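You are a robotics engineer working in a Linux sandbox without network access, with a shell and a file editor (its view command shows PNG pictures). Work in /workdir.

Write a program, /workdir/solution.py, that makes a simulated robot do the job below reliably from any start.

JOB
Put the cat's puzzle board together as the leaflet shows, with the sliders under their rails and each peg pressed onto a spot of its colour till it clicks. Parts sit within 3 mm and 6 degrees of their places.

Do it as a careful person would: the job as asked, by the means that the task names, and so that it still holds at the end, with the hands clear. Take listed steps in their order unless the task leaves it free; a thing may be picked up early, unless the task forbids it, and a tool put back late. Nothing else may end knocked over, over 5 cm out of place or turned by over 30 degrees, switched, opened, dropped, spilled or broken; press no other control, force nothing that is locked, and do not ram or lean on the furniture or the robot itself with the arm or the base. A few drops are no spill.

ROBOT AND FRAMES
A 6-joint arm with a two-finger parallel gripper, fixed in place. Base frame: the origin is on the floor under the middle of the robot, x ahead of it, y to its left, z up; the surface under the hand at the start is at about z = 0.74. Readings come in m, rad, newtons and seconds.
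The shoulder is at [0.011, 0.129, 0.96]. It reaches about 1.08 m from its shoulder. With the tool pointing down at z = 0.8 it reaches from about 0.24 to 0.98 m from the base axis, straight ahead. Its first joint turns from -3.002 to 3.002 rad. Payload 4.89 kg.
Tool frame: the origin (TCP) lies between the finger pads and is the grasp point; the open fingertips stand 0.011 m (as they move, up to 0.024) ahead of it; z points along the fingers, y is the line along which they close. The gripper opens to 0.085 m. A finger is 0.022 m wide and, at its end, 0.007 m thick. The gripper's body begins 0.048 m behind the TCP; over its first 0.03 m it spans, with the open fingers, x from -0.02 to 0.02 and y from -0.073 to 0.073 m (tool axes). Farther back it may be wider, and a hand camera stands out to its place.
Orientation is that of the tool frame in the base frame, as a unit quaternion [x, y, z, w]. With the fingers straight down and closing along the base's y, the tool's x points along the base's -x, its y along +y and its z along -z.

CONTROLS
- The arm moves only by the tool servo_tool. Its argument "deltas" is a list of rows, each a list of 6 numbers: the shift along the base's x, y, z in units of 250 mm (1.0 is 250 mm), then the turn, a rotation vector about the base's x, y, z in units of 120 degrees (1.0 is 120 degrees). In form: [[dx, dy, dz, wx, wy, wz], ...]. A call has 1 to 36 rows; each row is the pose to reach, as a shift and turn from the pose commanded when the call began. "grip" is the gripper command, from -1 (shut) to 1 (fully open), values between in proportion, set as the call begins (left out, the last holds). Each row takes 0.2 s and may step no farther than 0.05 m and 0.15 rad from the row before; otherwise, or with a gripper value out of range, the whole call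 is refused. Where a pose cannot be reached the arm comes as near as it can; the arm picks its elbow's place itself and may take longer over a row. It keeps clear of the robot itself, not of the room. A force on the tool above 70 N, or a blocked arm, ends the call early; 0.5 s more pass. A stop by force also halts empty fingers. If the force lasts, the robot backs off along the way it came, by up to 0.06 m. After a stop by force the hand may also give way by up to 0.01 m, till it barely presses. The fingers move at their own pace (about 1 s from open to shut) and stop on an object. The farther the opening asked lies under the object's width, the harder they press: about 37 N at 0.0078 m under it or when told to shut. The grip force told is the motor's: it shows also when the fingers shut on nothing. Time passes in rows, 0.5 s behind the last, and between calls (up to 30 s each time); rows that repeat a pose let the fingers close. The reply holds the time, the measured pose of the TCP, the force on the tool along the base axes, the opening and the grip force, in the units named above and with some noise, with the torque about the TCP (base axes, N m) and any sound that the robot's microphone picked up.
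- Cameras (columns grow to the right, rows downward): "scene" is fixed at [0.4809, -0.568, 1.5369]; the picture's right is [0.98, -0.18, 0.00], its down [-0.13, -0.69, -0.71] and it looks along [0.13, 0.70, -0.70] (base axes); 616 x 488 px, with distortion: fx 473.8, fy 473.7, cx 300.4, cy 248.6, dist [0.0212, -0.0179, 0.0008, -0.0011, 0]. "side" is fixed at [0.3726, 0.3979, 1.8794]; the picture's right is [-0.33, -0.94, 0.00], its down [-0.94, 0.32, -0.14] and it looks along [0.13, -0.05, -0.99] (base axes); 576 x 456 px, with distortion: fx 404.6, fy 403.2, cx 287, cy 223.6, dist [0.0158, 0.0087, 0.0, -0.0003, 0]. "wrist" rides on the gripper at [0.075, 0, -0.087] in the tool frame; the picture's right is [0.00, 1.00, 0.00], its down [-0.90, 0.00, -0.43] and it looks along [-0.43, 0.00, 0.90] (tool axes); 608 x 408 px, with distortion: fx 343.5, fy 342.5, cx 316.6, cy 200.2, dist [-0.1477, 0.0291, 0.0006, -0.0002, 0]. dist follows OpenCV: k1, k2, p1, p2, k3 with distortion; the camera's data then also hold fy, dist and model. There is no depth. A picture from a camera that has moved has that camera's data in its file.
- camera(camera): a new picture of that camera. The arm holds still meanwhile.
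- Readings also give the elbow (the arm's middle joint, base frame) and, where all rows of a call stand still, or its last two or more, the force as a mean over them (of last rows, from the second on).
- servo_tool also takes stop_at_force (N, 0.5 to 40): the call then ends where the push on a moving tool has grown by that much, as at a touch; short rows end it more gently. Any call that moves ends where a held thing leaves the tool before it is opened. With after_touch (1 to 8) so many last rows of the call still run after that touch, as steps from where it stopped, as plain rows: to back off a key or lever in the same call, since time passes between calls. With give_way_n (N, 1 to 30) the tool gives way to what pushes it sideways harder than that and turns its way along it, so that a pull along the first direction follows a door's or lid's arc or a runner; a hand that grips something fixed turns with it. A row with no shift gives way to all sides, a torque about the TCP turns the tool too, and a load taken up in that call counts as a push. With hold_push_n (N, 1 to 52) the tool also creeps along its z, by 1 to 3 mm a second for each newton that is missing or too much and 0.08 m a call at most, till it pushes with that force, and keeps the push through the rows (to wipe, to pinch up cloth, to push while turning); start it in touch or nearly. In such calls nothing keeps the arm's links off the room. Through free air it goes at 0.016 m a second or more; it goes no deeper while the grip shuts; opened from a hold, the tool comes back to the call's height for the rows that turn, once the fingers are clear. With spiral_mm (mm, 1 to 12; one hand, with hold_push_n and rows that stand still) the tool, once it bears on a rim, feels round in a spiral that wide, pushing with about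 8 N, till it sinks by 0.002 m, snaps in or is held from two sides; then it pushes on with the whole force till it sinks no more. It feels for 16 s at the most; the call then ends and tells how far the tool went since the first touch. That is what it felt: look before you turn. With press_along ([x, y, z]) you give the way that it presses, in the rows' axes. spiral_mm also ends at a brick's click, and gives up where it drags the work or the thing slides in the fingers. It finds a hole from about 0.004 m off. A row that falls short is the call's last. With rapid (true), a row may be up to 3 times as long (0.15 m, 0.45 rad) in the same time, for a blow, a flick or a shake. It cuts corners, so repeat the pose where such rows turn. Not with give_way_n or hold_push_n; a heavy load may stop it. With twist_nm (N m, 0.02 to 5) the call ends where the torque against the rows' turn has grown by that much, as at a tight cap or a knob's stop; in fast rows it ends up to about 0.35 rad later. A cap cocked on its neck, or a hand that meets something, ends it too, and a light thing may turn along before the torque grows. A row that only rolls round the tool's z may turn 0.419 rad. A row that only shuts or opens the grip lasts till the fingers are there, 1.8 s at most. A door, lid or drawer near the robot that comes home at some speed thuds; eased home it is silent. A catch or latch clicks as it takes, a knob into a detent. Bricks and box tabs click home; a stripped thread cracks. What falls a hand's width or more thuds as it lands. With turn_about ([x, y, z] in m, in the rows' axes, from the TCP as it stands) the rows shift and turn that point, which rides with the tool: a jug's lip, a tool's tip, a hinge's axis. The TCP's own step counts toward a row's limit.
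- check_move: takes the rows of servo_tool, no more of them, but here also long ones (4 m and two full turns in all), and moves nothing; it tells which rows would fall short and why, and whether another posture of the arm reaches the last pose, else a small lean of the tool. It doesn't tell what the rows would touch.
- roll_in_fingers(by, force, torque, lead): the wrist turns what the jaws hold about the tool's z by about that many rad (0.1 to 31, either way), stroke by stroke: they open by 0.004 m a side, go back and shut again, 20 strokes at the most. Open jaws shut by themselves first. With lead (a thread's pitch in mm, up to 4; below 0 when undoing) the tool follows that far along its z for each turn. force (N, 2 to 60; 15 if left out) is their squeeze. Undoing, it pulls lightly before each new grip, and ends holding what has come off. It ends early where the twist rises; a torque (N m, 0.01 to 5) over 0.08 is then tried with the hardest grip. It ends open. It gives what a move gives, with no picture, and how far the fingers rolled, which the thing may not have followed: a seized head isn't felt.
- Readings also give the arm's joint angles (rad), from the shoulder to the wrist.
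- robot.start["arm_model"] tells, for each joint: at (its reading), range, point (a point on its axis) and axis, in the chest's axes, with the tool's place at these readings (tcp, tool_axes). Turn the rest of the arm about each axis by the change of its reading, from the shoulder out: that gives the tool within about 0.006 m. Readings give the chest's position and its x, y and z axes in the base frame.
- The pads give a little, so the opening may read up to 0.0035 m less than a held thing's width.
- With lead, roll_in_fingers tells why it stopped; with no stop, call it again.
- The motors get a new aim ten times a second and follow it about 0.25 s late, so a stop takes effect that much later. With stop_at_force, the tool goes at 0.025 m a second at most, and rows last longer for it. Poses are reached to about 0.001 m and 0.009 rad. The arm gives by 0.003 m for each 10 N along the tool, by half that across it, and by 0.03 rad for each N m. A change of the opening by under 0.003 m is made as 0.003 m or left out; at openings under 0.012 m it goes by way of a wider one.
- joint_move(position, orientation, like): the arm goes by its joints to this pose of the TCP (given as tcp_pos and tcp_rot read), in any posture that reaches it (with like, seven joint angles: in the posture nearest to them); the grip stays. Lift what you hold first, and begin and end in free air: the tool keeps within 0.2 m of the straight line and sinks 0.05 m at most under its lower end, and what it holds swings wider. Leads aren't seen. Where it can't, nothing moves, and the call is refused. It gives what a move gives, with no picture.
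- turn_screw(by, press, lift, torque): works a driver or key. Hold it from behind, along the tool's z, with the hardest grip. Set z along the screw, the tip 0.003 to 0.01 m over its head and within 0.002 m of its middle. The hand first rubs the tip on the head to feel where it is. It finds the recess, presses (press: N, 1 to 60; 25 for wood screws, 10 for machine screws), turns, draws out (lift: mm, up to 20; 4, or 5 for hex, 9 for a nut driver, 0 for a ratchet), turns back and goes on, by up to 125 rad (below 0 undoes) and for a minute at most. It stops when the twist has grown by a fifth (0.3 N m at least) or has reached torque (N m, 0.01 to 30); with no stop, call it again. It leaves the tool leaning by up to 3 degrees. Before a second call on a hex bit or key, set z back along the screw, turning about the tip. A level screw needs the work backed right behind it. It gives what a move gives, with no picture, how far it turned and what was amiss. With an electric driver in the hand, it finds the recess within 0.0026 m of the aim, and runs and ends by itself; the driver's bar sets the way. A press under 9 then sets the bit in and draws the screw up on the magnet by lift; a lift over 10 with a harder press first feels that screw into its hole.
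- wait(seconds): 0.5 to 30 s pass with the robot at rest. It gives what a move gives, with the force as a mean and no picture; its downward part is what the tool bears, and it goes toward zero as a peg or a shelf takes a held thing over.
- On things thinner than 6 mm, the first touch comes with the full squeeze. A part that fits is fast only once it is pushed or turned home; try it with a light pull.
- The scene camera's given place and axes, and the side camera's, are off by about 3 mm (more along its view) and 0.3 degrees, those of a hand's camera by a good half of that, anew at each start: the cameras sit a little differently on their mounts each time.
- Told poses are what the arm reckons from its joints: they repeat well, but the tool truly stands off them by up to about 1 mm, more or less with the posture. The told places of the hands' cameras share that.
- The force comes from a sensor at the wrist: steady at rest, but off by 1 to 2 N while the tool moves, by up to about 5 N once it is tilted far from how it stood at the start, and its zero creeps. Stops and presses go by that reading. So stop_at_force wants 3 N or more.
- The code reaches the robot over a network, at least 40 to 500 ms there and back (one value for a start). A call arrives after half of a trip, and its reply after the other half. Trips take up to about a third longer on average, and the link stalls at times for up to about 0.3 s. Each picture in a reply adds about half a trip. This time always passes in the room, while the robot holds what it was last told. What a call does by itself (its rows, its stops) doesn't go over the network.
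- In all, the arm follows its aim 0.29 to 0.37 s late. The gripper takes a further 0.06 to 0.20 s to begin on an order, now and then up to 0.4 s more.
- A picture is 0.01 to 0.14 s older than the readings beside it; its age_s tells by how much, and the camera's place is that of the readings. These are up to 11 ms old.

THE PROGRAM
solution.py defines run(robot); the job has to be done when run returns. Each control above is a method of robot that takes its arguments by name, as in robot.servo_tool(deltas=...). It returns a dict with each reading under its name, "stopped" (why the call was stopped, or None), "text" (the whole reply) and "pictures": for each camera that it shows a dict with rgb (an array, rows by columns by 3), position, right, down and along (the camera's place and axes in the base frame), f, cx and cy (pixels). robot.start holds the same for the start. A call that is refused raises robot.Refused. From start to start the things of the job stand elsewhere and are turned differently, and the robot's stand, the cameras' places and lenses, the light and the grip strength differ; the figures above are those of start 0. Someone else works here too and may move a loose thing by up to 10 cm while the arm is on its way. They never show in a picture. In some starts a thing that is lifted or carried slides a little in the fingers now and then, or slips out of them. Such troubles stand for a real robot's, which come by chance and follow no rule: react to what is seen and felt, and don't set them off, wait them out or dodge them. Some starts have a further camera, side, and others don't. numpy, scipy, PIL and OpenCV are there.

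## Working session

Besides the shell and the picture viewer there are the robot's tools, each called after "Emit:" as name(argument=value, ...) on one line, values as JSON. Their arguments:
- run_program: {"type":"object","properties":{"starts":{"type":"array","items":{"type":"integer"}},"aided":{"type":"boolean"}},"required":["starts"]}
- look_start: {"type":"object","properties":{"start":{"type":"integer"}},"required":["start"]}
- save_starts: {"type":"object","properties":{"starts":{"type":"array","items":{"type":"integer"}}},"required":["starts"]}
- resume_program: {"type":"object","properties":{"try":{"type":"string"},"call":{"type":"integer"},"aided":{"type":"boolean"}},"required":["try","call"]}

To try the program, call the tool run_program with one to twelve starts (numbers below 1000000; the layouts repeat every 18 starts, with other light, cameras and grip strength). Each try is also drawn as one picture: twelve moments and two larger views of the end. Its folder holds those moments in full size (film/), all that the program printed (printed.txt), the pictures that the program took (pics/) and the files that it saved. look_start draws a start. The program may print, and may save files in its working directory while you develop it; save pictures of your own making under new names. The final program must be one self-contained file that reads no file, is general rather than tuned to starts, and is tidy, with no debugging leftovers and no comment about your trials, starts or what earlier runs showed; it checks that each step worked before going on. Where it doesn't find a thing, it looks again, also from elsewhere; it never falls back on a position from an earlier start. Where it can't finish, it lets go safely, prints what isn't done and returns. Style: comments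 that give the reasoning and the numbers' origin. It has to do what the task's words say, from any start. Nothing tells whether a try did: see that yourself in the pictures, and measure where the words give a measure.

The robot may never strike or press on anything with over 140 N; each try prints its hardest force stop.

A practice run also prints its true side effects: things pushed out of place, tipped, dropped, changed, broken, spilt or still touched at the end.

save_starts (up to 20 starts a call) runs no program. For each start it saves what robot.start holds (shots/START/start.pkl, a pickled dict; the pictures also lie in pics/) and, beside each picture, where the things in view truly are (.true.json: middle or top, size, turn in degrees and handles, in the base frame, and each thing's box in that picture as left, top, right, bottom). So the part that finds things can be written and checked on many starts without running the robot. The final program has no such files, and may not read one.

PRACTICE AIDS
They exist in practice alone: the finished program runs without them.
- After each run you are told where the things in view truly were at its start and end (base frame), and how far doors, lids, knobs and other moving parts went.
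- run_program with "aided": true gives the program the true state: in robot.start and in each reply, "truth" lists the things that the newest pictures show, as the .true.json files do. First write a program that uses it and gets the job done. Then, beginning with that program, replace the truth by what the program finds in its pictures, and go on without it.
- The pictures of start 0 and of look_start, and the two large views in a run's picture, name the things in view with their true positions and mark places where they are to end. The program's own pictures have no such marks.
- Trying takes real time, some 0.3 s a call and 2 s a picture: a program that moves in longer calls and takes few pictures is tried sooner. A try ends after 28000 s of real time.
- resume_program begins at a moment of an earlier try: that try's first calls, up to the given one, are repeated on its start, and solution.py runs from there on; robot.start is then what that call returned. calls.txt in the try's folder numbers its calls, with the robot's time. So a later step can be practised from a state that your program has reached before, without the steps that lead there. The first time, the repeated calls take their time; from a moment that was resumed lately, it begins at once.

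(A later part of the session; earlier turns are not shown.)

```bash
cd /workdir/dev; cat -n src/d_world.py
```

```text
     1	
     2	
     3	# ---------------------------------------------------------------- what is where
     4	# Maps cover all that the arm reaches ahead of it; their rows run along x, their columns along y.
     5	
     6	MAP_CORNER, MAP_SPAN, CELL = np.array([0.2, -1.1]), np.array([1.2, 2.2]), 4 * MM
     7	FLOOR = np.stack(np.meshgrid(*[c + (np.arange(round(s / CELL)) + 0.5) * CELL for c, s in zip(MAP_CORNER, MAP_SPAN)],
     8	                             [TABLE], indexing="ij"), -1)[:, :, 0]
     9	FROM_BASE, REACH = np.linalg.norm(FLOOR[..., :2], axis=2), 1.13  # the shoulder's 1.08 m, counted from the base
    10	SPACE = FLOOR[::2, ::2, None] + np.outer(np.arange(12, 120, 8), EZ) * MM  # up to a drum on top of the uprights
    11	TUMBLES = Rotation.random(250, random_state=0).as_matrix()  # any turn is within some 25 degrees of one of these
    12	
    13	
    14	def shares(labels, *colours):
    15	    """Among the views that see a spot, the share that show one of these colours there."""
    16	    return (np.isin(labels, colours).sum(0) / np.maximum((labels != UNSEEN).sum(0), 1)).astype(np.float32)
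    17	
    18	
    19	def bare_table(labels):
    20	    """Where any view shows the table's green, less specks."""
    21	    return cv2.morphologyEx((labels == BENCH).any(0).astype(np.uint8), cv2.MORPH_OPEN, disc(2))
    22	
    23	
    24	def largest_blob(mask):
    25	    """The largest patch in a map, not counting what is thinner than three cells."""
    26	    _, blobs = cv2.connectedComponents(cv2.morphologyEx(mask.astype(np.uint8), cv2.MORPH_OPEN, disc(1)))
    27	    return blobs == 1 + np.bincount(blobs.ravel(), minlength=2)[1:].argmax()
    28	
    29	
    30	def best_match(pattern, degrees):
    31	    """Slides and turns a pattern over maps. pattern(x, y), in mm, lists (map, region, weight); the
    32	    score is the weighted sum of each map's mean over its region. Returns the best score and pose."""
    33	    steps = np.arange(-63, 64) * CELL / MM
    34	    u, v = np.meshgrid(steps, steps, indexing="ij")
    35	    best = (-np.inf, None)
    36	    for angle in np.asarray(degrees) * DEG:
    37	        c, s = np.cos(angle), np.sin(angle)
    38	        score = sum(cv2.filter2D(values, -1, region * np.float32(weight / region.sum()), borderType=cv2.BORDER_CONSTANT)
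    39	                    for values, region, weight in pattern(c * u + s * v, c * v - s * u))
    40	        if score.max() > best[0]:
    41	            best = score.max(), pose(FLOOR.reshape(-1, 3)[score.argmax()], turn(EZ * angle))
    42	    return best
    43	
    44	
    45	def find_board(views):
    46	    """Rough pose of the board, or None: pale wood with dark rails along one side, on the green table."""
    47	    labels = np.array([view.colours_at(FLOOR + EZ * BOARD_TOP * MM) for view in views])
    48	    wood, brown, bench = shares(labels, WOOD), shares(labels, BROWN), shares(labels, BENCH)
    49	
    50	    def pattern(x, y):
    51	        top, around = (abs(x) < 160) & (abs(y) < 100), (abs(x) < 180) & (abs(y) < 120)
    52	        track = (x > -156) & (x < MOUTH_X) & (abs(y - TRACK_Y) < 30)
    53	        return [(wood - bench, top & ~track, 1), (brown, track & (abs(y - TRACK_Y) > 15), 0.5),
    54	                (bench - wood, around & ~top, 1)]
    55	
    56	    score, T = best_match(pattern, range(0, 360, 3))
    57	    return T if score > 1.1 else None  # 2.5 would be a perfect match; a bare edge of a wooden top stays under 1
    58	
    59	
    60	def fit_new_part(kinds, spots, pictures, solids, aloft=None):
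    61	    """The part of one of these kinds that best explains a patch of its colour, or None.
    62	
    63	    spots: where it may lie flat; aloft: where else its middle may be, at any tilt.
    64	    pictures: for each view its labels, less whatever is explained already.
    65	    """
    66	    own, views = kinds[0].own, list(pictures)
    67	    worth = own - 2.0 * np.isin(np.arange(len(own)), (BENCH, WOOD))  # other colours may be things in front
    68	
    69	    def areas(kind, T):
    70	        pieces = [apply(T, piece) for piece in kind.pieces]
    71	        return sum(np.bincount(labels[view.paint(pieces)], minlength=len(own)) * view.pixel_size(T[:3, 3]) ** 2
    72	                   for view, labels in pictures.items())
    73	
    74	    def best_guesses(stances, spots, count):
    75	        guesses, spots = [], spots[::1 + len(spots) // 200]
    76	        for kind, poses in stances:
    77	            points = apply(np.array(poses), kind.probes)[:, None] + spots[:, None]
    78	            score = sum(worth[view.read(labels, view.project(points))].sum(-1) for view, labels in pictures.items())
    79	            guesses += [(kind, shifted(poses[k], spots[score[k].argmax()])) for k in np.argsort(-score.max(1))[:count]]
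    80	        return sorted(guesses, key=lambda guess: -areas(*guess) @ worth)[:6]
    81	
    82	    def best_fit(guesses, spread):
    83	        fits = [(kind, *fit_part(kind, T, views, solids, spread)) for kind, T in guesses]
    84	        return max(fits, key=lambda fit: fit[2] * max(areas(*fit[:2]) @ worth, 0))
    85	
    86	    guesses = best_guesses([(kind, [kind.lying(a, np.zeros(3)) for a in kind.headings(axes, 30)])
    87	                            for kind in kinds for axes in kind.rests], spots, 6)
    88	    fit = best_fit(guesses, FLAT)
    89	    if len(views) > 1 and fit[2] < 0.75:
    90	        # It may lean on something; views from several sides tell.
    91	        if aloft is not None:
    92	            guesses += best_guesses([(kind, [pose(-a @ kind.middle, a) for a in TUMBLES]) for kind in kinds], aloft, 30)
    93	        leaning = best_fit([(kind, fit_part(kind, T, views, solids, FREE)[0]) for kind, T in guesses], FREE)
    94	        fit = leaning if leaning[2] > fit[2] + 0.12 else fit
    95	    kind, T, agreement = fit
    96	    area = areas(kind, T)
    97	    whole = any(np.mean(view.colours_at(apply(T, kind.probes)) != UNSEEN) > 0.9 for view in views)
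    98	    note("new", kind.name, T, agreement, area[own].sum() / max(area[1:].sum(), 1e-9), whole)
    99	    return Part(kind, T) if whole and agreement > 0.6 and area[own].sum() > 0.6 * area[1:].sum() else None
   100	
   101	
   102	class Part:
   103	    def __init__(self, kind, T, place=None):
   104	        self.kind, self.pose = kind, T
   105	        self.place = place  # its place on the board, once it is there
   106	
   107	    @property
   108	    def pieces(self):
   109	        return [apply(self.pose, piece) for piece in self.kind.pieces]
   110	
   111	    @property
   112	    def middle(self):
   113	        return apply(self.pose, self.kind.middle)
   114	
   115	
   116	class World:
   117	    """The table, the board, the leaflet and the parts, as last seen."""
   118	
   119	    def __init__(self):
   120	        self.board = self.leaflet = None
   121	        self.parts = []
   122	        self.held = None  # the one of them that is in the jaws
   123	        self.failed = []  # poses of the tool at which a move went wrong
   124	        self.table = np.zeros(FLOOR.shape[:2], bool)
   125	        self.tall = np.zeros(FLOOR.shape[:2], bool)  # where things stand that don't belong to the job
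   126	
   127	    def pieces(self):
   128	        return [piece for part in self.parts for piece in part.pieces]
   129	
   130	    def solids(self, without=None):
   131	        return [(self.board, BOARD_PLANES)] + [(part.pose, part.kind.planes) for part in self.parts if part is not without]
   132	
   133	    def missing(self):
   134	        return [kind for kind in KINDS
   135	                if sum(part.kind is kind for part in self.parts) < sum(place.kind is kind for place in PLACES)]
   136	
   137	    def open_places(self):
   138	        return [place for place in PLACES if not any(part.place is place for part in self.parts)]
   139	
   140	    def on_board(self, points):
   141	        return distance_to(BOARD_PLANES[:1], apply(inverse(self.board), points) * (1, 1, 0) + EZ * MM) < 0
   142	
   143	    def in_track(self, part):
   144	        """Whether this is a slider that has got under the rails, so that it must not be lifted."""
   145	        x, y, z = apply(inverse(self.board), part.pose[:3, 3]) / MM
   146	        return part.kind in SLIDERS and -160 < x < MOUTH_X + 26 and abs(y - TRACK_Y) < 6 and abs(z - BOARD_TOP) < 4
   147	
   148	    def find_leaflet(self, views):
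   149	        """Finds the leaflet's white foot, with bare table before and beside it. It is loose, too."""
   150	        labels = np.array([view.colours_at(FLOOR) for view in views])
   151	        bench, paper = bare_table(labels).astype(np.float32), shares(labels, *PAPER) * ~self.on_board(FLOOR)
   152	
   153	        def pattern(x, y):
   154	            band, card = (x > 0) & (x < 60), abs(y) < 210
   155	            return [(paper - bench, band & card, 1), (bench, (x < 0) & (x > -30) & card, 1),
   156	                    (bench, band & (y > 210) & (y < 240), 0.5), (bench, band & (y < -210) & (y > -240), 0.5)]
   157	
   158	        score, T = best_match(pattern, range(-60, 61))
   159	        if score > 2.3:  # 3 would be perfect; the table's edge before a wall gives 2
   160	            self.leaflet = fit_leaflet(T, views, self.solids())
   161	
   162	    def map_table(self, views):
   163	        """Finds the table's outline, the leaflet and other tall things, from views all over the table."""
   164	        self.find_leaflet(views)
   165	        labels = np.array([view.colours_at(FLOOR) for view in views])
   166	        bare = bare_table(labels)
   167	        cells = np.argwhere(largest_blob(shares(labels, BENCH) > 0.6))[:, ::-1].astype(np.int32)
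   168	        self.table = cv2.fillConvexPoly(np.zeros_like(bare), cv2.convexHull(cells), 1) > 0
   169	        frame = cv2.fillConvexPoly(np.zeros_like(bare), np.int32(cv2.boxPoints(cv2.minAreaRect(cells))), 1) > 0
   170	        covered = frame & (bare == 0)
   171	        for T, planes in (self.board, BOARD_PLANES), (self.leaflet, LEAFLET_PLANES):
   172	            if T is not None:
   173	                covered &= distance_to(planes, apply(inverse(T), FLOOR + EZ * MM)) > 10 * MM
   174	        # No part covers a patch 7 cm across.
   175	        self.tall = cv2.morphologyEx(covered.astype(np.uint8), cv2.MORPH_OPEN, disc(8)) > 0
   176	        # The wall and other people's tables begin behind and beside this one.
   177	        beyond = cv2.dilate(frame.astype(np.uint8), disc(25)) == 0
   178	        self.tall |= beyond & (FLOOR[..., 0] > FLOOR[self.table][:, 0].min())
   179	
   180	    def track_board(self, views):
   181	        """Fits the board to views of it. It is loose: pushes shift it a little, and someone may move it further."""
   182	        T, agreement, count = fit_board(self.board, views, self.pieces())
   183	        note("board", "", T, self.board, agreement, count)
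   184	        if agreement < 0.6 and len(views) > 1:
   185	            for rough in self.board, find_board(views):
   186	                if rough is not None and agreement < 0.6:
   187	                    carried = [apply(rough @ inverse(self.board), piece)
   188	                               for part in self.parts if part.place for piece in part.pieces]
   189	                    T, agreement, _ = fit_board(rough, views, carried, reaches=(14, 8, 5, 3))
   190	        if agreement >= 0.6:
   191	            for part in self.parts:
   192	                if part.place:
   193	                    part.pose = T @ inverse(self.board) @ part.pose
   194	            self.board = T
   195	        elif count >= 40:  # with fewer edge points, too little of it shows to tell
   196	            raise Trouble("the board is no longer where it was")
   197	
   198	    def update(self, views):
   199	        """Brings the loose parts up to date with new pictures; someone may have moved them."""
   200	        _, agreement, count = fit_board(self.board, views, self.pieces())
   201	        if agreement < 0.4 and count >= 100:  # a glimpse from afar can only tell of a gross move
   202	            raise Trouble("the board is no longer where it was")
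   203	        for part in [part for part in self.parts if not part.place and part is not self.held]:
   204	            probes, solids = apply(part.pose, part.kind.probes), self.solids(without=part)
   205	            seeing = [view for view in views if np.mean(view.colours_at(probes) != UNSEEN) > 0.7]
   206	            near = [view for view in seeing if view.pixel_size(part.middle) < 0.9 * MM or len(seeing) > 1]
   207	            if near:
   208	                T, agreement = fit_part(part.kind, part.pose, near, solids)
   209	                part.pose = T if agreement > 0.5 else part.pose
   210	                probes = apply(part.pose, part.kind.probes)
   211	            ground = (BENCH, WOOD) if self.on_board(part.middle) else BENCH  # a peg's sheen may look like wood
   212	            bare = [np.isin(view.colours_at(probes), ground) & ~view.hidden(probes, solids) for view in seeing]
   213	            sunk = self.on_board(part.middle) and part.middle[2] < TABLE + BOARD_TOP * MM
   214	            if sunk or (seeing and np.mean(bare) > 0.3):
   215	                note("gone", part.kind.name, part.pose, np.mean(bare or 0))
   216	                self.parts.remove(part)
   217	        self.search(views)
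   218	
   219	    def presence(self, part, views):
   220	        """The share of a part's crown that shows its colour, or None unless two near views have it in sight."""
   221	        crown, solids, own = apply(part.pose, part.kind.crown), self.solids(without=part), part.kind.own
   222	        found = []
   223	        for view in views:
   224	            labels = view.colours_at(crown)[~view.hidden(crown, solids)]
   225	            labels = labels[own[labels] | ~np.isin(labels, (UNSEEN, BLACK))]  # deep shade tells nothing
   226	            if len(labels) > 0.4 * len(crown):
   227	                found.append(own[labels].mean())
   228	        note("presence " + part.kind.name, np.round(np.array(found) * 100))
   229	        return np.mean(found) if len(found) > 1 else None
   230	
   231	    def stand_off(self, part, views):
   232	        """Where a part that is at its place really is, how well that fits, and whether it is out of its seat.
   233	
   234	        In a hole or track it can't tilt much, so the fit only shifts it, starting both from the seat
   235	        and from where it would be stuck. A drum also rolls; with an end on a horn its middle is 8 mm up.
   236	        """
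   237	        kind, seat = part.kind, Part(part.kind, self.board @ part.place.pose)
   238	        way = self.board[:3, :3] @ unit(part.place.way)
   239	        stuck = 6 * MM if kind in SLIDERS else 8 * MM if kind in DRUMS else part.place.way[2]
   240	        spread = np.array([4 * MM, 4 * MM, 4 * MM * (kind not in SLIDERS), 10 * DEG * (kind in DRUMS), 0, 0])
   241	        starts = [shifted(turned(seat.pose, seat.pose[:3, 0] * roll * DEG, seat.middle), way * out)
   242	                  for roll in ((0, 20, 40) if kind in DRUMS else (0,)) for out in (0, stuck)]
   243	        T, agreement = max((fit_part(kind, T, views, self.solids(without=part), spread, axes=self.board[:3, :3])
   244	                            for T in starts), key=lambda fit: fit[1])
   245	        out = (apply(T, kind.middle) - seat.middle) @ way
   246	        note("judge", kind.name, inverse(self.board) @ T, inverse(self.board) @ seat.pose, agreement, out / MM)
   247	        return T, agreement, (abs(out) if kind in SLIDERS else out) > stuck / 2
   248	
   249	    def check_seat(self, part, views, needed=0.55):
   250	        """Takes a part off its place if near views show that it is gone (its presence is under `needed`) or
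   251	        stands out. Tells whether they showed it there. A peg's click says more about its seat than a picture."""
   252	        views = [view for view in views if view.pixel_size(part.middle) < 1.2 * MM]
   253	        presence = self.presence(part, views)
   254	        if presence is None:
   255	            return False
   256	        T, agreement, out = (part.pose, 1, False) if part.kind in PEGS else self.stand_off(part, views)
   257	        # Drums and covers are in plain sight on top; if their outline doesn't fit, they lie askew.
   258	        if presence < needed or (agreement < 0.4 and part.kind in (*DRUMS, COVER)):
   259	            part.place = None
   260	            self.parts.remove(part)
   261	            return False
   262	        if out and agreement > 0.35:
   263	            part.place, part.pose = None, T
   264	        return True
   265	
   266	    def review_board(self, views):
   267	        """Checks the board and all that sits in it."""
   268	        self.track_board(views)
   269	        for part in [part for part in self.parts if part.place]:
   270	            self.check_seat(part, views)
   271	        # A part that fell at the last moment may have dropped into its place; a peg still has to be pressed.
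   272	        for place in self.open_places():
   273	            part = Part(place.kind, self.board @ place.pose, place)
   274	            vacant = all(np.linalg.norm(other.middle - part.middle) > 12 * MM for other in self.parts)
   275	            if vacant and place.kind in self.missing():
   276	                self.parts.append(part)
   277	                if not self.check_seat(part, views, needed=0.7):
   278	                    self.parts = [other for other in self.parts if other is not part]
   279	                elif part.kind in PEGS:
   280	                    part.place = None
   281	
   282	    def search(self, views):
   283	        """Adds the parts that the pictures show and that aren't known yet."""
   284	        leaflet = [] if self.leaflet is None else [apply(self.leaflet, LEAFLET[0])]
   285	        area = self.table & ~self.tall & (FROM_BASE < REACH + 0.05)
   286	        self.search_table(area, views, leaflet + [apply(self.board, piece) for piece in BOARD[:4]])
   287	        if len(views) > 1:
   288	            # A part that has rolled against the leaflet shows in front of the card's lowest few cm.
   289	            upper = [piece + self.leaflet[:3, 0] * 25 * MM for piece in leaflet]
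   290	            for kind in self.missing():
   291	                self.search_space(kind, area[::2, ::2], views, upper)
   292	
   293	    def search_table(self, area, views, scenery):
   294	        pictures = {view: np.where(view.paint(self.pieces() + scenery, grow=2) | view.fingers, UNSEEN, view.labels)
   295	                    for view in views}
   296	        pixels = {view: view.project(FLOOR[area] + EZ * 5 * MM) for view in views}
   297	        for colours in dict.fromkeys(tuple(kind.colours) for kind in KINDS[::-1]):  # a cup's grey inside is no pin
   298	            kinds, untried = [kind for kind in KINDS if tuple(kind.colours) == colours], area.astype(np.uint8)
   299	            while True:
   300	                labels = np.array([view.read(pictures[view], pixels[view]) for view in views])
   301	                votes = untried.copy()
   302	                votes[area] &= shares(labels, *colours) > 0.55
   303	                blob = largest_blob(votes)
   304	                if not blob.any():
   305	                    break
   306	                untried[blob] = 0
   307	                seeing = {view: pictures[view] for view, row in zip(views, labels) if np.isin(row[blob[area]], colours).any()}
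   308	                part = fit_new_part(kinds, FLOOR[blob], seeing, self.solids())
   309	                if part:
   310	                    self.parts.append(part)
   311	                    untried[blob] = 1  # the rest of the patch may be a second part
   312	                    for view in views:
   313	                        pictures[view][view.paint(part.pieces, grow=2)] = UNSEEN
   314	
   315	    def search_space(self, kind, area, views, scenery):
   316	        """Looks above the table for a missing part: it may have fallen on the board or lodged between other parts."""
   317	        dull = kind in (PIN, UPRIGHT, CUP, COVER)  # rails, holes and shadows look like these
   318	        alike = [piece for part in self.parts if dull or part.kind is kind for piece in part.pieces]
   319	        alike += scenery + [apply(self.board, piece) for piece in (MARKS if dull else SPOTS)]
   320	        pictures = {view: np.where(view.paint(alike, grow=2) | view.fingers |
   321	                                   view.paint(self.pieces(), grow=2) & ~kind.own[view.labels], UNSEEN, view.labels)
   322	                    for view in views}
   323	        labels = np.array([view.read(pictures[view], view.project(SPACE[area])) for view in views])
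   324	        votes = np.zeros(SPACE.shape[:3], bool)
   325	        votes[area] = (shares(labels, *kind.colours) > 0.7) & (kind.own[labels].sum(0) > 1)
   326	        blobs = label(votes)[0]
   327	        sizes = np.bincount(blobs.ravel())[1:]
   328	        for k in np.argsort(-sizes)[:3]:
   329	            if sizes[k] < 6:  # the smallest part fills 18 cells
   330	                return
   331	            aloft = SPACE[blobs == k + 1]
   332	            spots = np.unique(np.c_[aloft[:, :2], TABLE + self.on_board(aloft) * BOARD_TOP * MM], axis=0)
   333	            seeing = {view: pictures[view] for view in views if kind.own[view.colours_at(aloft)].any()}
   334	            part = fit_new_part([kind], spots, seeing, self.solids(), aloft)
   335	            if part:
   336	                self.parts.append(part)
   337	                return
   338	
   339	
   340	class Relief:
   341	    """The height of whatever stands on each square mm, spread sideways by three margins.
   342	
   343	    What is above this relief can also come straight down from higher up.
   344	    """
   345	    TIGHT, ROOMY, WIDE = range(3)  # margins of 2, 8 and 48 mm: for fingers, for the hand, for the arm's links
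   346	
   347	    def __init__(self, world, without=()):
   348	        def heights(points, cell):
   349	            grid = np.zeros(np.rint(MAP_SPAN / cell).astype(int), np.int16)
   350	            np.maximum.at(grid, self.cells(points, grid), np.rint((points[:, 2] - TABLE) / MM).astype(np.int16))
   351	            return grid
   352	
   353	        big = cv2.dilate(world.tall * np.int16(270), disc(1))  # as high as the leaflet, the tallest thing about
   354	        if world.leaflet is not None:
   355	            # Coarse cells bring the card forward by up to their width, which would box in a part at its foot.
   356	            card = heights(apply(world.leaflet, LEAFLET_SKIN + EX * CELL), CELL)
   357	            big = np.maximum(big, cv2.morphologyEx(card, cv2.MORPH_CLOSE, disc(2)))
   358	        skins = [apply(part.pose, part.kind.skin) for part in world.parts if part not in (*without, world.held)]
   359	        fine = heights(np.vstack(skins + [np.zeros((0, 3)) if world.board is None else apply(world.board, BOARD_SKIN)]), MM)
   360	        fine = np.maximum(fine, cv2.resize(big, fine.shape[::-1], interpolation=cv2.INTER_NEAREST))
   361	        tight = cv2.dilate(fine, disc(2))
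   362	        self.maps = [tight, cv2.dilate(tight, disc(6)), cv2.dilate(tight[2::4, 2::4].copy(), disc(12))]
   363	
   364	    @staticmethod
   365	    def cells(points, grid):
   366	        return tuple(np.clip((points[..., k] - MAP_CORNER[k]) * (n / MAP_SPAN[k]), 0, n - 1).astype(np.int32)
   367	                     for k, n in enumerate(grid.shape))
   368	
   369	    def headroom(self, points, margin):
   370	        """How far the lowest of these points is above the relief."""
   371	        grid = self.maps[margin]
   372	        return (points[..., 2] - grid[self.cells(points, grid)] * MM).min(-1) - TABLE
```

```bash
cd /workdir/dev; cat -n src/e_arm.py src/f_plan.py
```

```text
     1	
     2	
     3	# ---------------------------------------------------------------- the arm
     4	
     5	class Linkage:
     6	    """The arm's kinematics, from its model in robot.start. Joints 2 to 4 are parallel, so there is
     7	    a closed form; the posture is the one that the arm starts in, with the elbow up."""
     8	
     9	    def __init__(self, start):
    10	        model, real = start["arm_model"], [0, 1, 3, 4, 5, 6]  # the third of the seven readings never moves
    11	        chest = np.array(start["chest position"], float)
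    12	        self.at, self.limits = np.array(model["at"])[real], np.array(model["range"])[real]
    13	        self.points, self.axes = np.array(model["point"])[real] + chest, unit(np.array(model["axis"])[real])
    14	        self.home = pose(model["tcp"] + chest, Rotation.from_matrix(np.array(model["tool_axes"]).T).as_matrix())
    15	        links = np.diff(self.points, axis=0)
    16	        self.upper, self.fore = np.linalg.norm(np.cross(links[1:3], self.axes[1]), axis=1)
    17	        self.aside, self.wrist = links[:4].sum(0) @ self.axes[1], -links[4] @ self.axes[4]
    18	        self.hand = (self.home[:3, 3] - self.points[4]) @ self.axes[5]
    19	        self.zero = 0
    20	        self.zero = self.at - self.solve(self.home)[0]
    21	
    22	    def solve(self, T):
    23	        """For tool poses: the joint angles, the reach to spare (below 0: too far), and points along
    24	        the middle of the forearm and the wrist."""
    25	        def dot(a, b):
    26	            return np.sum(a * b, -1)
    27	
    28	        x, y, z = (T[..., :3, k] for k in range(3))
    29	        last = T[..., :3, 3] - z * self.hand - self.points[0]
    30	        away = np.maximum(np.hypot(last[..., 0], last[..., 1]), self.aside)
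    31	        q1 = np.arctan2(last[..., 1], last[..., 0]) - np.arcsin(self.aside / away)
    32	        out = np.stack([np.cos(q1), np.sin(q1), 0 * q1], -1)
    33	        side = np.cross(EZ, out)
    34	        fifth = unit(np.cross(side, z))
    35	        first = last + fifth * self.wrist
    36	        r, h = dot(first, out), first[..., 2]
    37	        q3 = np.arccos(np.clip((r * r + h * h - self.upper ** 2 - self.fore ** 2) / (2 * self.upper * self.fore), -1, 1))
    38	        q2 = np.arctan2(r, h) - np.arctan2(self.fore * np.sin(q3), self.upper + self.fore * np.cos(q3))
    39	        q4 = q2 + q3 + np.arctan2(-fifth[..., 2], -dot(fifth, out))
    40	        angles = np.stack([q1, q2, q3, q4, np.arccos(dot(z, side)), np.arctan2(-dot(y, fifth), dot(x, fifth))], -1)
    41	        elbow = self.upper * (out * np.sin(q2)[..., None] + EZ * np.cos(q2)[..., None])
    42	        bend = first - side * self.aside
    43	        # Each of the wrist's housings stands out some 4 cm behind its joint.
    44	        tubes = [(elbow, bend, 14), (bend - side * 0.04, first, 7), (first + fifth * 0.04, last, 6)]
    45	        links = np.concatenate([np.linspace(a, b, n, axis=-2) for a, b, n in tubes], -2)
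    46	        return angles + self.zero, self.upper + self.fore - np.hypot(r, h), links + self.points[0]
    47	
    48	    def tool(self, angles):
    49	        T = self.home
    50	        for axis, point, change in list(zip(self.axes, self.points, angles - self.at))[::-1]:
    51	            T = turned(T, axis * change, point)
    52	        return T
    53	
    54	
    55	LINK_RADIUS = 48 * MM  # the wrist's housings, with a few mm to spare
    56	GIVE = 0.4 * MM  # under a push the robot's aim lies deeper than the tool, by about this much a newton
    57	
    58	
    59	class Arm:
    60	    """Moves the tool to poses in the base frame and keeps the latest readings.
    61	
    62	    pose is where the tool is. aim is the pose that the robot was last told, from which rows count;
    63	    friction in the joints leaves the two up to a millimetre apart.
    64	    """
    65	
    66	    def __init__(self, robot):
    67	        self.robot, self.linkage = robot, Linkage(robot.start)
    68	        self.clicked = False
    69	        self.take(robot.start, self.linkage.home, True)
    70	
    71	    def take(self, reading, asked, stopped):
    72	        self.opening, self.load = reading["opening"], reading["ft_force"][2]
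    73	        self.clicked |= any(sound in str(reading.get("heard")) for sound in ("snap", "click"))
    74	        read = pose(reading["tcp_pos"], Rotation.from_quat(reading["tcp_rot"]).as_matrix())
    75	        # The reading of the tool's turn is noisy, so the turn asked for stands unless they clearly differ.
    76	        self.pose = pose(read[:3, 3], asked[:3, :3]) if np.linalg.norm(turn_between(asked, read)) < 0.02 else read
    77	        arrived = not stopped and np.linalg.norm(read[:3, 3] - asked[:3, 3]) < 2 * MM
    78	        self.aim = blend(asked, self.pose, 0.3) if arrived else self.pose
    79	
    80	    def follow(self, poses, step=0.045, pause=0, opening=None, **options):
    81	        """Goes through the poses in rows of `step` and 0.14 rad at most. Returns why it stopped early, or None."""
    82	        rows = [self.aim]
    83	        for T in poses:
    84	            start = rows[-1]
    85	            count = int(max(np.linalg.norm(T[:3, 3] - start[:3, 3]) / step, np.linalg.norm(turn_between(start, T)) / 0.14))
    86	            rows += [blend(start, T, (k + 1) / (count + 1)) for k in range(count + 1)]
    87	        rows += rows[-1:] * pause
    88	        if opening is not None:
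    89	            options["grip"] = float(np.clip(2 * opening / OPEN - 1, -1, 1))
    90	        while len(rows) > 1:
    91	            # A row's turn is a rotation vector from the call's first pose, which holds up to half a turn.
    92	            start, batch = rows[0], rows[1:23]
    93	            deltas = [np.r_[(T[:3, 3] - start[:3, 3]) / 0.25, turn_between(start, T) / (120 * DEG)].tolist() for T in batch]
    94	            try:
    95	                reading = self.robot.servo_tool(deltas=deltas, **options)
    96	            except self.robot.Refused as why:
    97	                raise Trouble(why) from why
    98	            self.take(reading, batch[-1], reading["stopped"])
    99	            if reading["stopped"]:
   100	                return reading["stopped"]
   101	            rows = rows[len(batch):]
   102	        return None
   103	
   104	    def move(self, T, **options):
   105	        """Straight to a pose through free air. After a push the robot's aim lies deeper than the tool
   106	        got, so the first tries may fall short."""
   107	        for _ in range(4):
   108	            stopped = self.follow([T], **options)
   109	            if stopped:
   110	                raise Trouble(stopped)
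   111	            if np.linalg.norm(self.pose[:3, 3] - T[:3, 3]) < 3 * MM:
   112	                return
   113	        raise Trouble("the arm doesn't get to its pose")
   114	
   115	    def rise(self, height):
   116	        self.move(self.reachable(shifted(self.aim, EZ * height)), step=0.02)
   117	
   118	    def feel(self, *poses, force):
   119	        """Slowly through the poses; tells whether something was touched on the way."""
   120	        stopped = self.follow(poses, step=5 * MM, stop_at_force=force)
   121	        if stopped and "force" not in stopped:
   122	            raise Trouble(stopped)
   123	        return bool(stopped)
   124	
   125	    def push(self, force, **options):
   126	        """Presses straight down for two seconds, or as long as the options take."""
   127	        return self.follow([self.aim], pause=9, hold_push_n=force, press_along=[0, 0, -1], **options)
   128	
   129	    def ease(self, rise=0):
   130	        """Takes a push off, and rises that much further."""
   131	        if rise or self.load > 4:
   132	            self.follow([shifted(self.aim, EZ * (rise + GIVE * max(self.load, 0)))])
   133	
   134	    def is_caught(self):
   135	        """Whether what the jaws hold is down in a hole: raised off its seat, it can't go sideways.
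   136	        The loose board, at about 1 kg, stands the 4 N that tell."""
   137	        self.ease(2.5 * MM)
   138	        start = self.aim
   139	        caught = self.feel(shifted(start, start[:3, 1] * 5 * MM), force=4)
   140	        self.follow([start])
   141	        return caught
   142	
   143	    def set_jaws(self, opening):
   144	        self.follow([self.aim], opening=opening)
   145	
   146	    def reachable(self, T):
   147	        """The pose, drawn in towards the base as far as it has to be."""
   148	        for _ in range(3):
   149	            lack = np.maximum(2 * MM - self.linkage.solve(T)[1], 0)
   150	            T = shifted(T, -unit((T[..., :3, 3] - self.linkage.points[0]) * (1, 1, 0)) * lack[..., None])
   151	        return T
   152	
   153	    def lifted(self, T, relief, cloud, gap):
   154	        """Poses raised till the cloud (in the tool frame) and the links pass `gap` above everything."""
   155	        room = np.minimum(relief.headroom(apply(T, cloud), Relief.ROOMY),
   156	                          relief.headroom(self.linkage.solve(T)[2], Relief.WIDE) - LINK_RADIUS + gap)
   157	        return self.reachable(shifted(T, np.maximum(gap - room, 0)[..., None] * EZ))
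   158	
   159	    def travel(self, goal, relief, cloud, gap=18 * MM, floor=0, step=0.048, **options):
   160	        """Up, across and down to the goal, with the cloud's lowest point at least `floor` over the table.
   161	
   162	        The tool goes straight, which keeps it over the table, and turns as the joints would, which
   163	        keeps them off their limits.
   164	        """
   165	        ends = self.linkage.solve(np.array([self.aim, goal]))[0]
   166	        count = int(max(np.linalg.norm(goal[:3, 3] - self.aim[:3, 3]) / 0.04, np.abs(ends[1] - ends[0]).max() / 0.13)) + 1
   167	        way = np.array([self.linkage.tool(angles) for angles in np.linspace(*ends, 4 * count + 1)])
   168	        way[:, :3, 3] = np.linspace(self.aim[:3, 3], goal[:3, 3], len(way))
   169	        way[0], way[-1] = self.aim, goal
   170	        way = self.reachable(way)
   171	        lift = np.maximum(self.lifted(way, relief, cloud, gap)[:, 2, 3] - way[:, 2, 3],
   172	                          TABLE + floor - apply(way, cloud)[..., 2].min(1))
   173	        # The arm lags and cuts corners, so it rises a row early; and it doesn't dip between two obstacles.
   174	        lift = maximum_filter1d(lift, 13)
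   175	        lift = np.minimum(np.maximum.accumulate(lift), np.maximum.accumulate(lift[::-1])[::-1])
   176	        way = self.reachable(shifted(way, lift[:, None] * EZ))[::4]
   177	        if lift[0] > 2 * MM:
   178	            self.move(way[0], step=0.03)
   179	        stopped = self.follow(way[1:], step=step, **options)
   180	        if stopped:
   181	            raise Trouble(stopped)
   182	        if np.linalg.norm(self.pose[:3, 3] - goal[:3, 3]) > 2 * MM:
   183	            self.move(goal, step=0.03, pause=options.get("pause", 0))
   184	
   185	
   186	# ---------------------------------------------------------------- grips and routes
   187	
   188	PLAY = 10 * MM  # the jaws come over a part this much wider than it is
   189	STEEPEST = 51 * DEG  # with the tool leaning further, the hand or the wrist comes down to the table
   190	HOVER = 30 * MM  # the last look before a part goes down is from this high
   191	BACK = 70 * MM  # from this far back along the tool the camera has the grip's spot in the middle of its picture
   192	
   193	
   194	@lru_cache(None)
   195	def hand_clouds(opening_mm):
   196	    """Points on the fingers, close together, and on the rest of the hand, further apart."""
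   197	    pieces, _ = hand_shape(opening_mm)
   198	    return skin(pieces[:4], 4 * MM), skin(pieces[4:], 12 * MM)
   199	
   200	
   201	def hand_cloud(*openings):
   202	    return np.vstack([cloud for opening in openings for cloud in hand_clouds(int(round(min(opening, OPEN) / MM)))])
   203	
   204	
   205	@lru_cache(None)
   206	def grips(kind):
   207	    """All ways to hold a part: the tool's poses in the part's frame, the widths and the costs."""
   208	    def width_under_pads(points, grow):
   209	        under = (abs(points[:, 0]) < 11 * MM + grow) & (points[:, 2] < grow) & (points[:, 2] > -38 * MM - grow)
   210	        return 2 * np.abs(points[under, 1]).max(initial=0), points[under]
   211	
   212	    found = []
   213	    for height, closing in kind.holds:
   214	        askew, on_ends = abs(closing[2]) > 0.01, abs(closing[2]) > 0.9
   215	        down = -kind.rests[1][2] if askew else -EZ
   216	        pitches = range(-50, 60, 10) if askew else range(0, 190 if kind.spins else 360, 10)
   217	        # How far (mm) the fingertips are past the axis and to its side. A peg's dome has to be well inside
   218	        # the pad, and a leaning pad only gets low enough for that with one corner.
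   219	        bites = [(8, 0), (6, 0), (6, -5), (6, 5)] if on_ends else [(-2, 0), (2, 0), (6, 0), (10, 0)]
   220	        for pitch, (depth, aside) in product(pitches, np.array(bites) * MM):
   221	            z = turn(closing * pitch * DEG) @ down
   222	            x = np.cross(closing, z)
   223	            tips = pose(EZ * height * MM + z * depth + x * aside, np.c_[x, closing, z])
   224	            points = apply(inverse(tips), kind.skin)
   225	            width, under = width_under_pads(points, 0)
   226	            # The same feature has to be between the pads if they land 1.5 mm off.
   227	            change = width_under_pads(points, 1.5 * MM)[0] - width_under_pads(points, -1.5 * MM)[0]
   228	            if change > (0.5 * MM if depth < 0 else np.inf if askew else 3 * MM):
   229	                continue
   230	            width = round(width / MM) * MM
   231	            points[:, 2] += tip_lead(width)
   232	            if not 0 < width < OPEN - 5 * MM or distance_to(hand(width + 3 * MM)[1][2:], points[::5]).min() < MM:
   233	                continue
   234	            touching = under[np.abs(under[:, 1]) > width / 2 - 1.2 * MM][:, [0, 2]]
   235	            span = np.linalg.norm(np.ptp(touching, axis=0))
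   236	            # A long line of contact keeps the part from swinging, and so does a hold near its middle.
   237	            cost = 0.6 * max(0, 1 - span / (20 * MM)) + (0.1 * MM / depth if depth > 0 else 0.6)
   238	            cost += 3 * abs(height * MM - kind.middle[2])
   239	            cost += askew * (1 + abs(closing[2] * closing[1]) * (3 - depth / (5 * MM)))
   240	            tool = shifted(tips, -z * tip_lead(width))
   241	            found += [(tool @ pose(axes=turn(EZ * roll)), width, cost) for roll in (0, np.pi)]
   242	    return tuple(np.array(column) for column in zip(*found))
   243	
   244	
   245	Move = namedtuple("Move", "cost grip width start end last")  # start and end are the part's poses
   246	REGRIP = 2.0  # the cost of setting a part down on the way, against that of an awkward grip
   247	
   248	
   249	class Planner:
   250	    """Finds a chain of grips and rests on the table that gets a part to its place."""
   251	
   252	    def __init__(self, linkage, world, part, choice=None, without=()):
   253	        """choice: the only grips to consider, as from grips(); without: parts to leave out of account."""
   254	        self.linkage, self.world, self.kind, self.part = linkage, world, part.kind, part
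   255	        self.relief = Relief(world, without=[part, *without])
   256	        self.grips, self.widths, self.own_costs = choice or grips(part.kind)
   257	
   258	    def tool_costs(self, tools, widths, slant):
   259	        """How awkward each tool pose is, with the jaws round a thing that wide; infinite if it can't be done.
   260	        `slant` is how far (rad) the line between the jaws may be from level."""
   261	        costs = np.full(len(tools), np.inf)
   262	        level = np.flatnonzero((-tools[:, 2, 2] > np.cos(STEEPEST)) & (abs(tools[:, 2, 1]) < slant))
   263	        angles, spare, links = self.linkage.solve(tools[level])
   264	        limits = self.linkage.limits
   265	        fine = (spare > 3 * MM) & np.all((angles > limits[:, 0] + 0.12) & (angles < limits[:, 1] - 0.12), 1)
   266	        fine &= self.relief.headroom(links, Relief.WIDE) > LINK_RADIUS
   267	        costs[level[fine]] = (0.6 * np.arccos(np.minimum(-tools[level, 2, 2], 1)) ** 2 + 4 * abs(tools[level, 2, 1]) +
   268	                              0.04 * abs(angles[:, 5]) + 0.5 * np.maximum(1 - spare / 0.03, 0) ** 2)[fine]
   269	        for T in self.world.failed:  # within 3 cm and 26 degrees, a try might well fail the same way again
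   270	            costs += (np.linalg.norm(tools[:, :3, 3] - T[:3, 3], axis=1) < 0.03) & (
   271	                np.sum(tools[:, :3, :3] * T[:3, :3], (1, 2)) > 2.8)
   272	        for width in np.unique(widths):
   273	            shut, wide = (hand_clouds(int(round(min(w, OPEN) / MM))) for w in (width, width + PLAY))
   274	            fingers = np.vstack([shut[0], wide[0]])
   275	            rows = np.flatnonzero(np.isfinite(costs) & (widths == width))
   276	            room = self.relief.headroom(apply(tools[rows], fingers), Relief.TIGHT)
   277	            # The fingers feel their way down, so at a pinch they may graze the table.
   278	            costs[rows] += np.select([room < 0, room < 1.2 * MM], [np.inf, 1.5])
   279	            for cloud, gap, penalty in (wide[1], 4 * MM, np.inf), (fingers, 1.2 * MM, 0.4):
   280	                rows = rows[np.isfinite(costs[rows])]
   281	                costs[rows[self.relief.headroom(apply(tools[rows], cloud), Relief.ROOMY) < gap]] += penalty
   282	        return costs
   283	
   284	    def options(self, T, usable=True, shifts=(np.zeros(3),), slant=0.06):
   285	        """Per grip the least cost of holding the part at pose T, or at one that looks the same, and that pose.
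   286	        The cost is the worst over the shifts that the part goes through there."""
   287	        alike = T @ self.kind.alike
   288	        tools = (alike[:, None] @ self.grips)
   289	        usable = np.broadcast_to(usable, tools.shape[:2])
   290	        costs = np.full(usable.shape, np.inf)
   291	        widths = np.broadcast_to(self.widths, usable.shape)[usable]
   292	        costs[usable] = np.max([self.tool_costs(shifted(tools[usable], by), widths, slant) for by in shifts], 0)
   293	        return costs.min(0), alike[costs.argmin(0)]
   294	
   295	    def free_spots(self, towards):
   296	        """Spots with room all round, well within reach and away from the table's edge (a peg that falls
   297	        over rolls in an arc some 15 cm across), best first."""
   298	        free = self.world.table & (self.relief.maps[Relief.TIGHT][2::4, 2::4] == 0)
   299	        room, inland = (distance_transform_edt(mask) * CELL for mask in (free, self.world.table))
   300	        detour = sum(np.linalg.norm(FLOOR - point, axis=2) for point in (self.part.middle, towards))
   301	        score = np.minimum(room, 0.09) - 0.05 * detour - 0.3 * np.maximum(FROM_BASE - 0.78, 0)
   302	        score += 0.2 * np.minimum(inland, 0.18)
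   303	        score[(room < self.kind.radius + 15 * MM) | (FROM_BASE > 0.92)] = -np.inf
   304	        for _ in range(4):
   305	            if np.isfinite(score.max()):
   306	                spot = FLOOR.reshape(-1, 3)[score.argmax()]
   307	                yield spot
   308	                score[np.linalg.norm(FLOOR - spot, axis=2) < 0.1] = -np.inf
   309	
   310	    def move_to_table(self, here, froms, towards, there=None):
   311	        """The best move to a free spot, or None. `here` and `there` are the grips' costs where the
   312	        part is now and, if it is to go on, at its place."""
   313	        kind = self.kind
   314	        slanted = [turn(EY * 40 * DEG), turn(EX * 40 * DEG)][:kind.squat * (2 - kind.spins)]
   315	        all_axes = [axes for rest in kind.rests for axes in kind.headings(rest, 45)]
   316	        steady, upright = len(all_axes), len(kind.headings(kind.rests[0], 45))
   317	        all_axes += [axes for rest in slanted for axes in kind.headings(rest, 45)]
   318	        for spot in self.free_spots(towards):
   319	            costs, poses = (np.array(column) for column in zip(*[self.options(kind.lying(axes, spot)) for axes in all_axes]))
   320	            onward = 0.3 * (np.arange(len(costs)) >= upright)  # the cost from each rest to the end
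   321	            if there is not None:
   322	                holding = there
   323	                for _ in range(4):
   324	                    onward = REGRIP + (costs + self.own_costs + holding).min(1)
   325	                    onward[steady:] = onward[:upright].min() + 1
   326	                    holding = np.minimum(there, (costs + onward[:, None]).min(0))
   327	            total = here + costs + onward[:, None]
   328	            rest, k = np.unravel_index(total.argmin(), total.shape)
   329	            if np.isfinite(total[rest, k]):
   330	                return Move(total[rest, k], self.grips[k], self.widths[k], froms[k], poses[rest, k], False)
   331	        return None
   332	
   333	    def clearing_move(self):
   334	        """A move that gets the part out of the way, or None."""
   335	        here, froms = self.options(self.part.pose, slant=0.5)
   336	        return self.move_to_table(here + self.own_costs, froms, self.part.middle) if np.isfinite(here).any() else None
   337	
   338	    def first_move(self, place):
   339	        """The first move of the cheapest route to a place, or None."""
   340	        goal, way = self.world.board @ place.pose, self.world.board[:3, :3] @ place.way
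   341	        shifts = (0 * way, way, way + EZ * HOVER)
   342	        if self.world.in_track(self.part):
   343	            shifts = (0 * way, self.part.pose[:3, 3] - goal[:3, 3])
   344	        # Parts go in from straight above; the tool may lean a little to reach the far side.
   345	        there, tos = self.options(goal, -self.grips[:, 2, 2] > np.cos(21 * DEG), shifts)
   346	        there = there + 3 * (1 + self.grips[:, 2, 2]) ** 0.5
   347	        if self.world.in_track(self.part):
   348	            k = np.argmin(there + self.own_costs)
   349	            start = min(self.part.pose @ self.kind.alike, key=lambda T: np.linalg.norm(turn_between(T, tos[k])))
   350	            return Move(there[k], self.grips[k], self.widths[k], start, tos[k], True) if np.isfinite(there[k]) else None
   351	        here, froms = self.options(self.part.pose, slant=0.5)
   352	        here = here + self.own_costs
   353	        k = np.argmin(here + there)
   354	        # The tilt of a leaning part is known too roughly to put it in; it had better be set down flat first.
   355	        cost = here[k] + there[k] + (0 if self.kind.is_flat(self.part.pose) else 4 * REGRIP)
   356	        moves = [Move(cost, self.grips[k], self.widths[k], froms[k], tos[k], True)]
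   357	        if moves[0].cost > REGRIP and np.isfinite(here).any():
   358	            moves.append(self.move_to_table(here, froms, goal[:3, 3], there))
   359	        return min((move for move in moves if move and np.isfinite(move.cost)), key=lambda move: move.cost, default=None)
```

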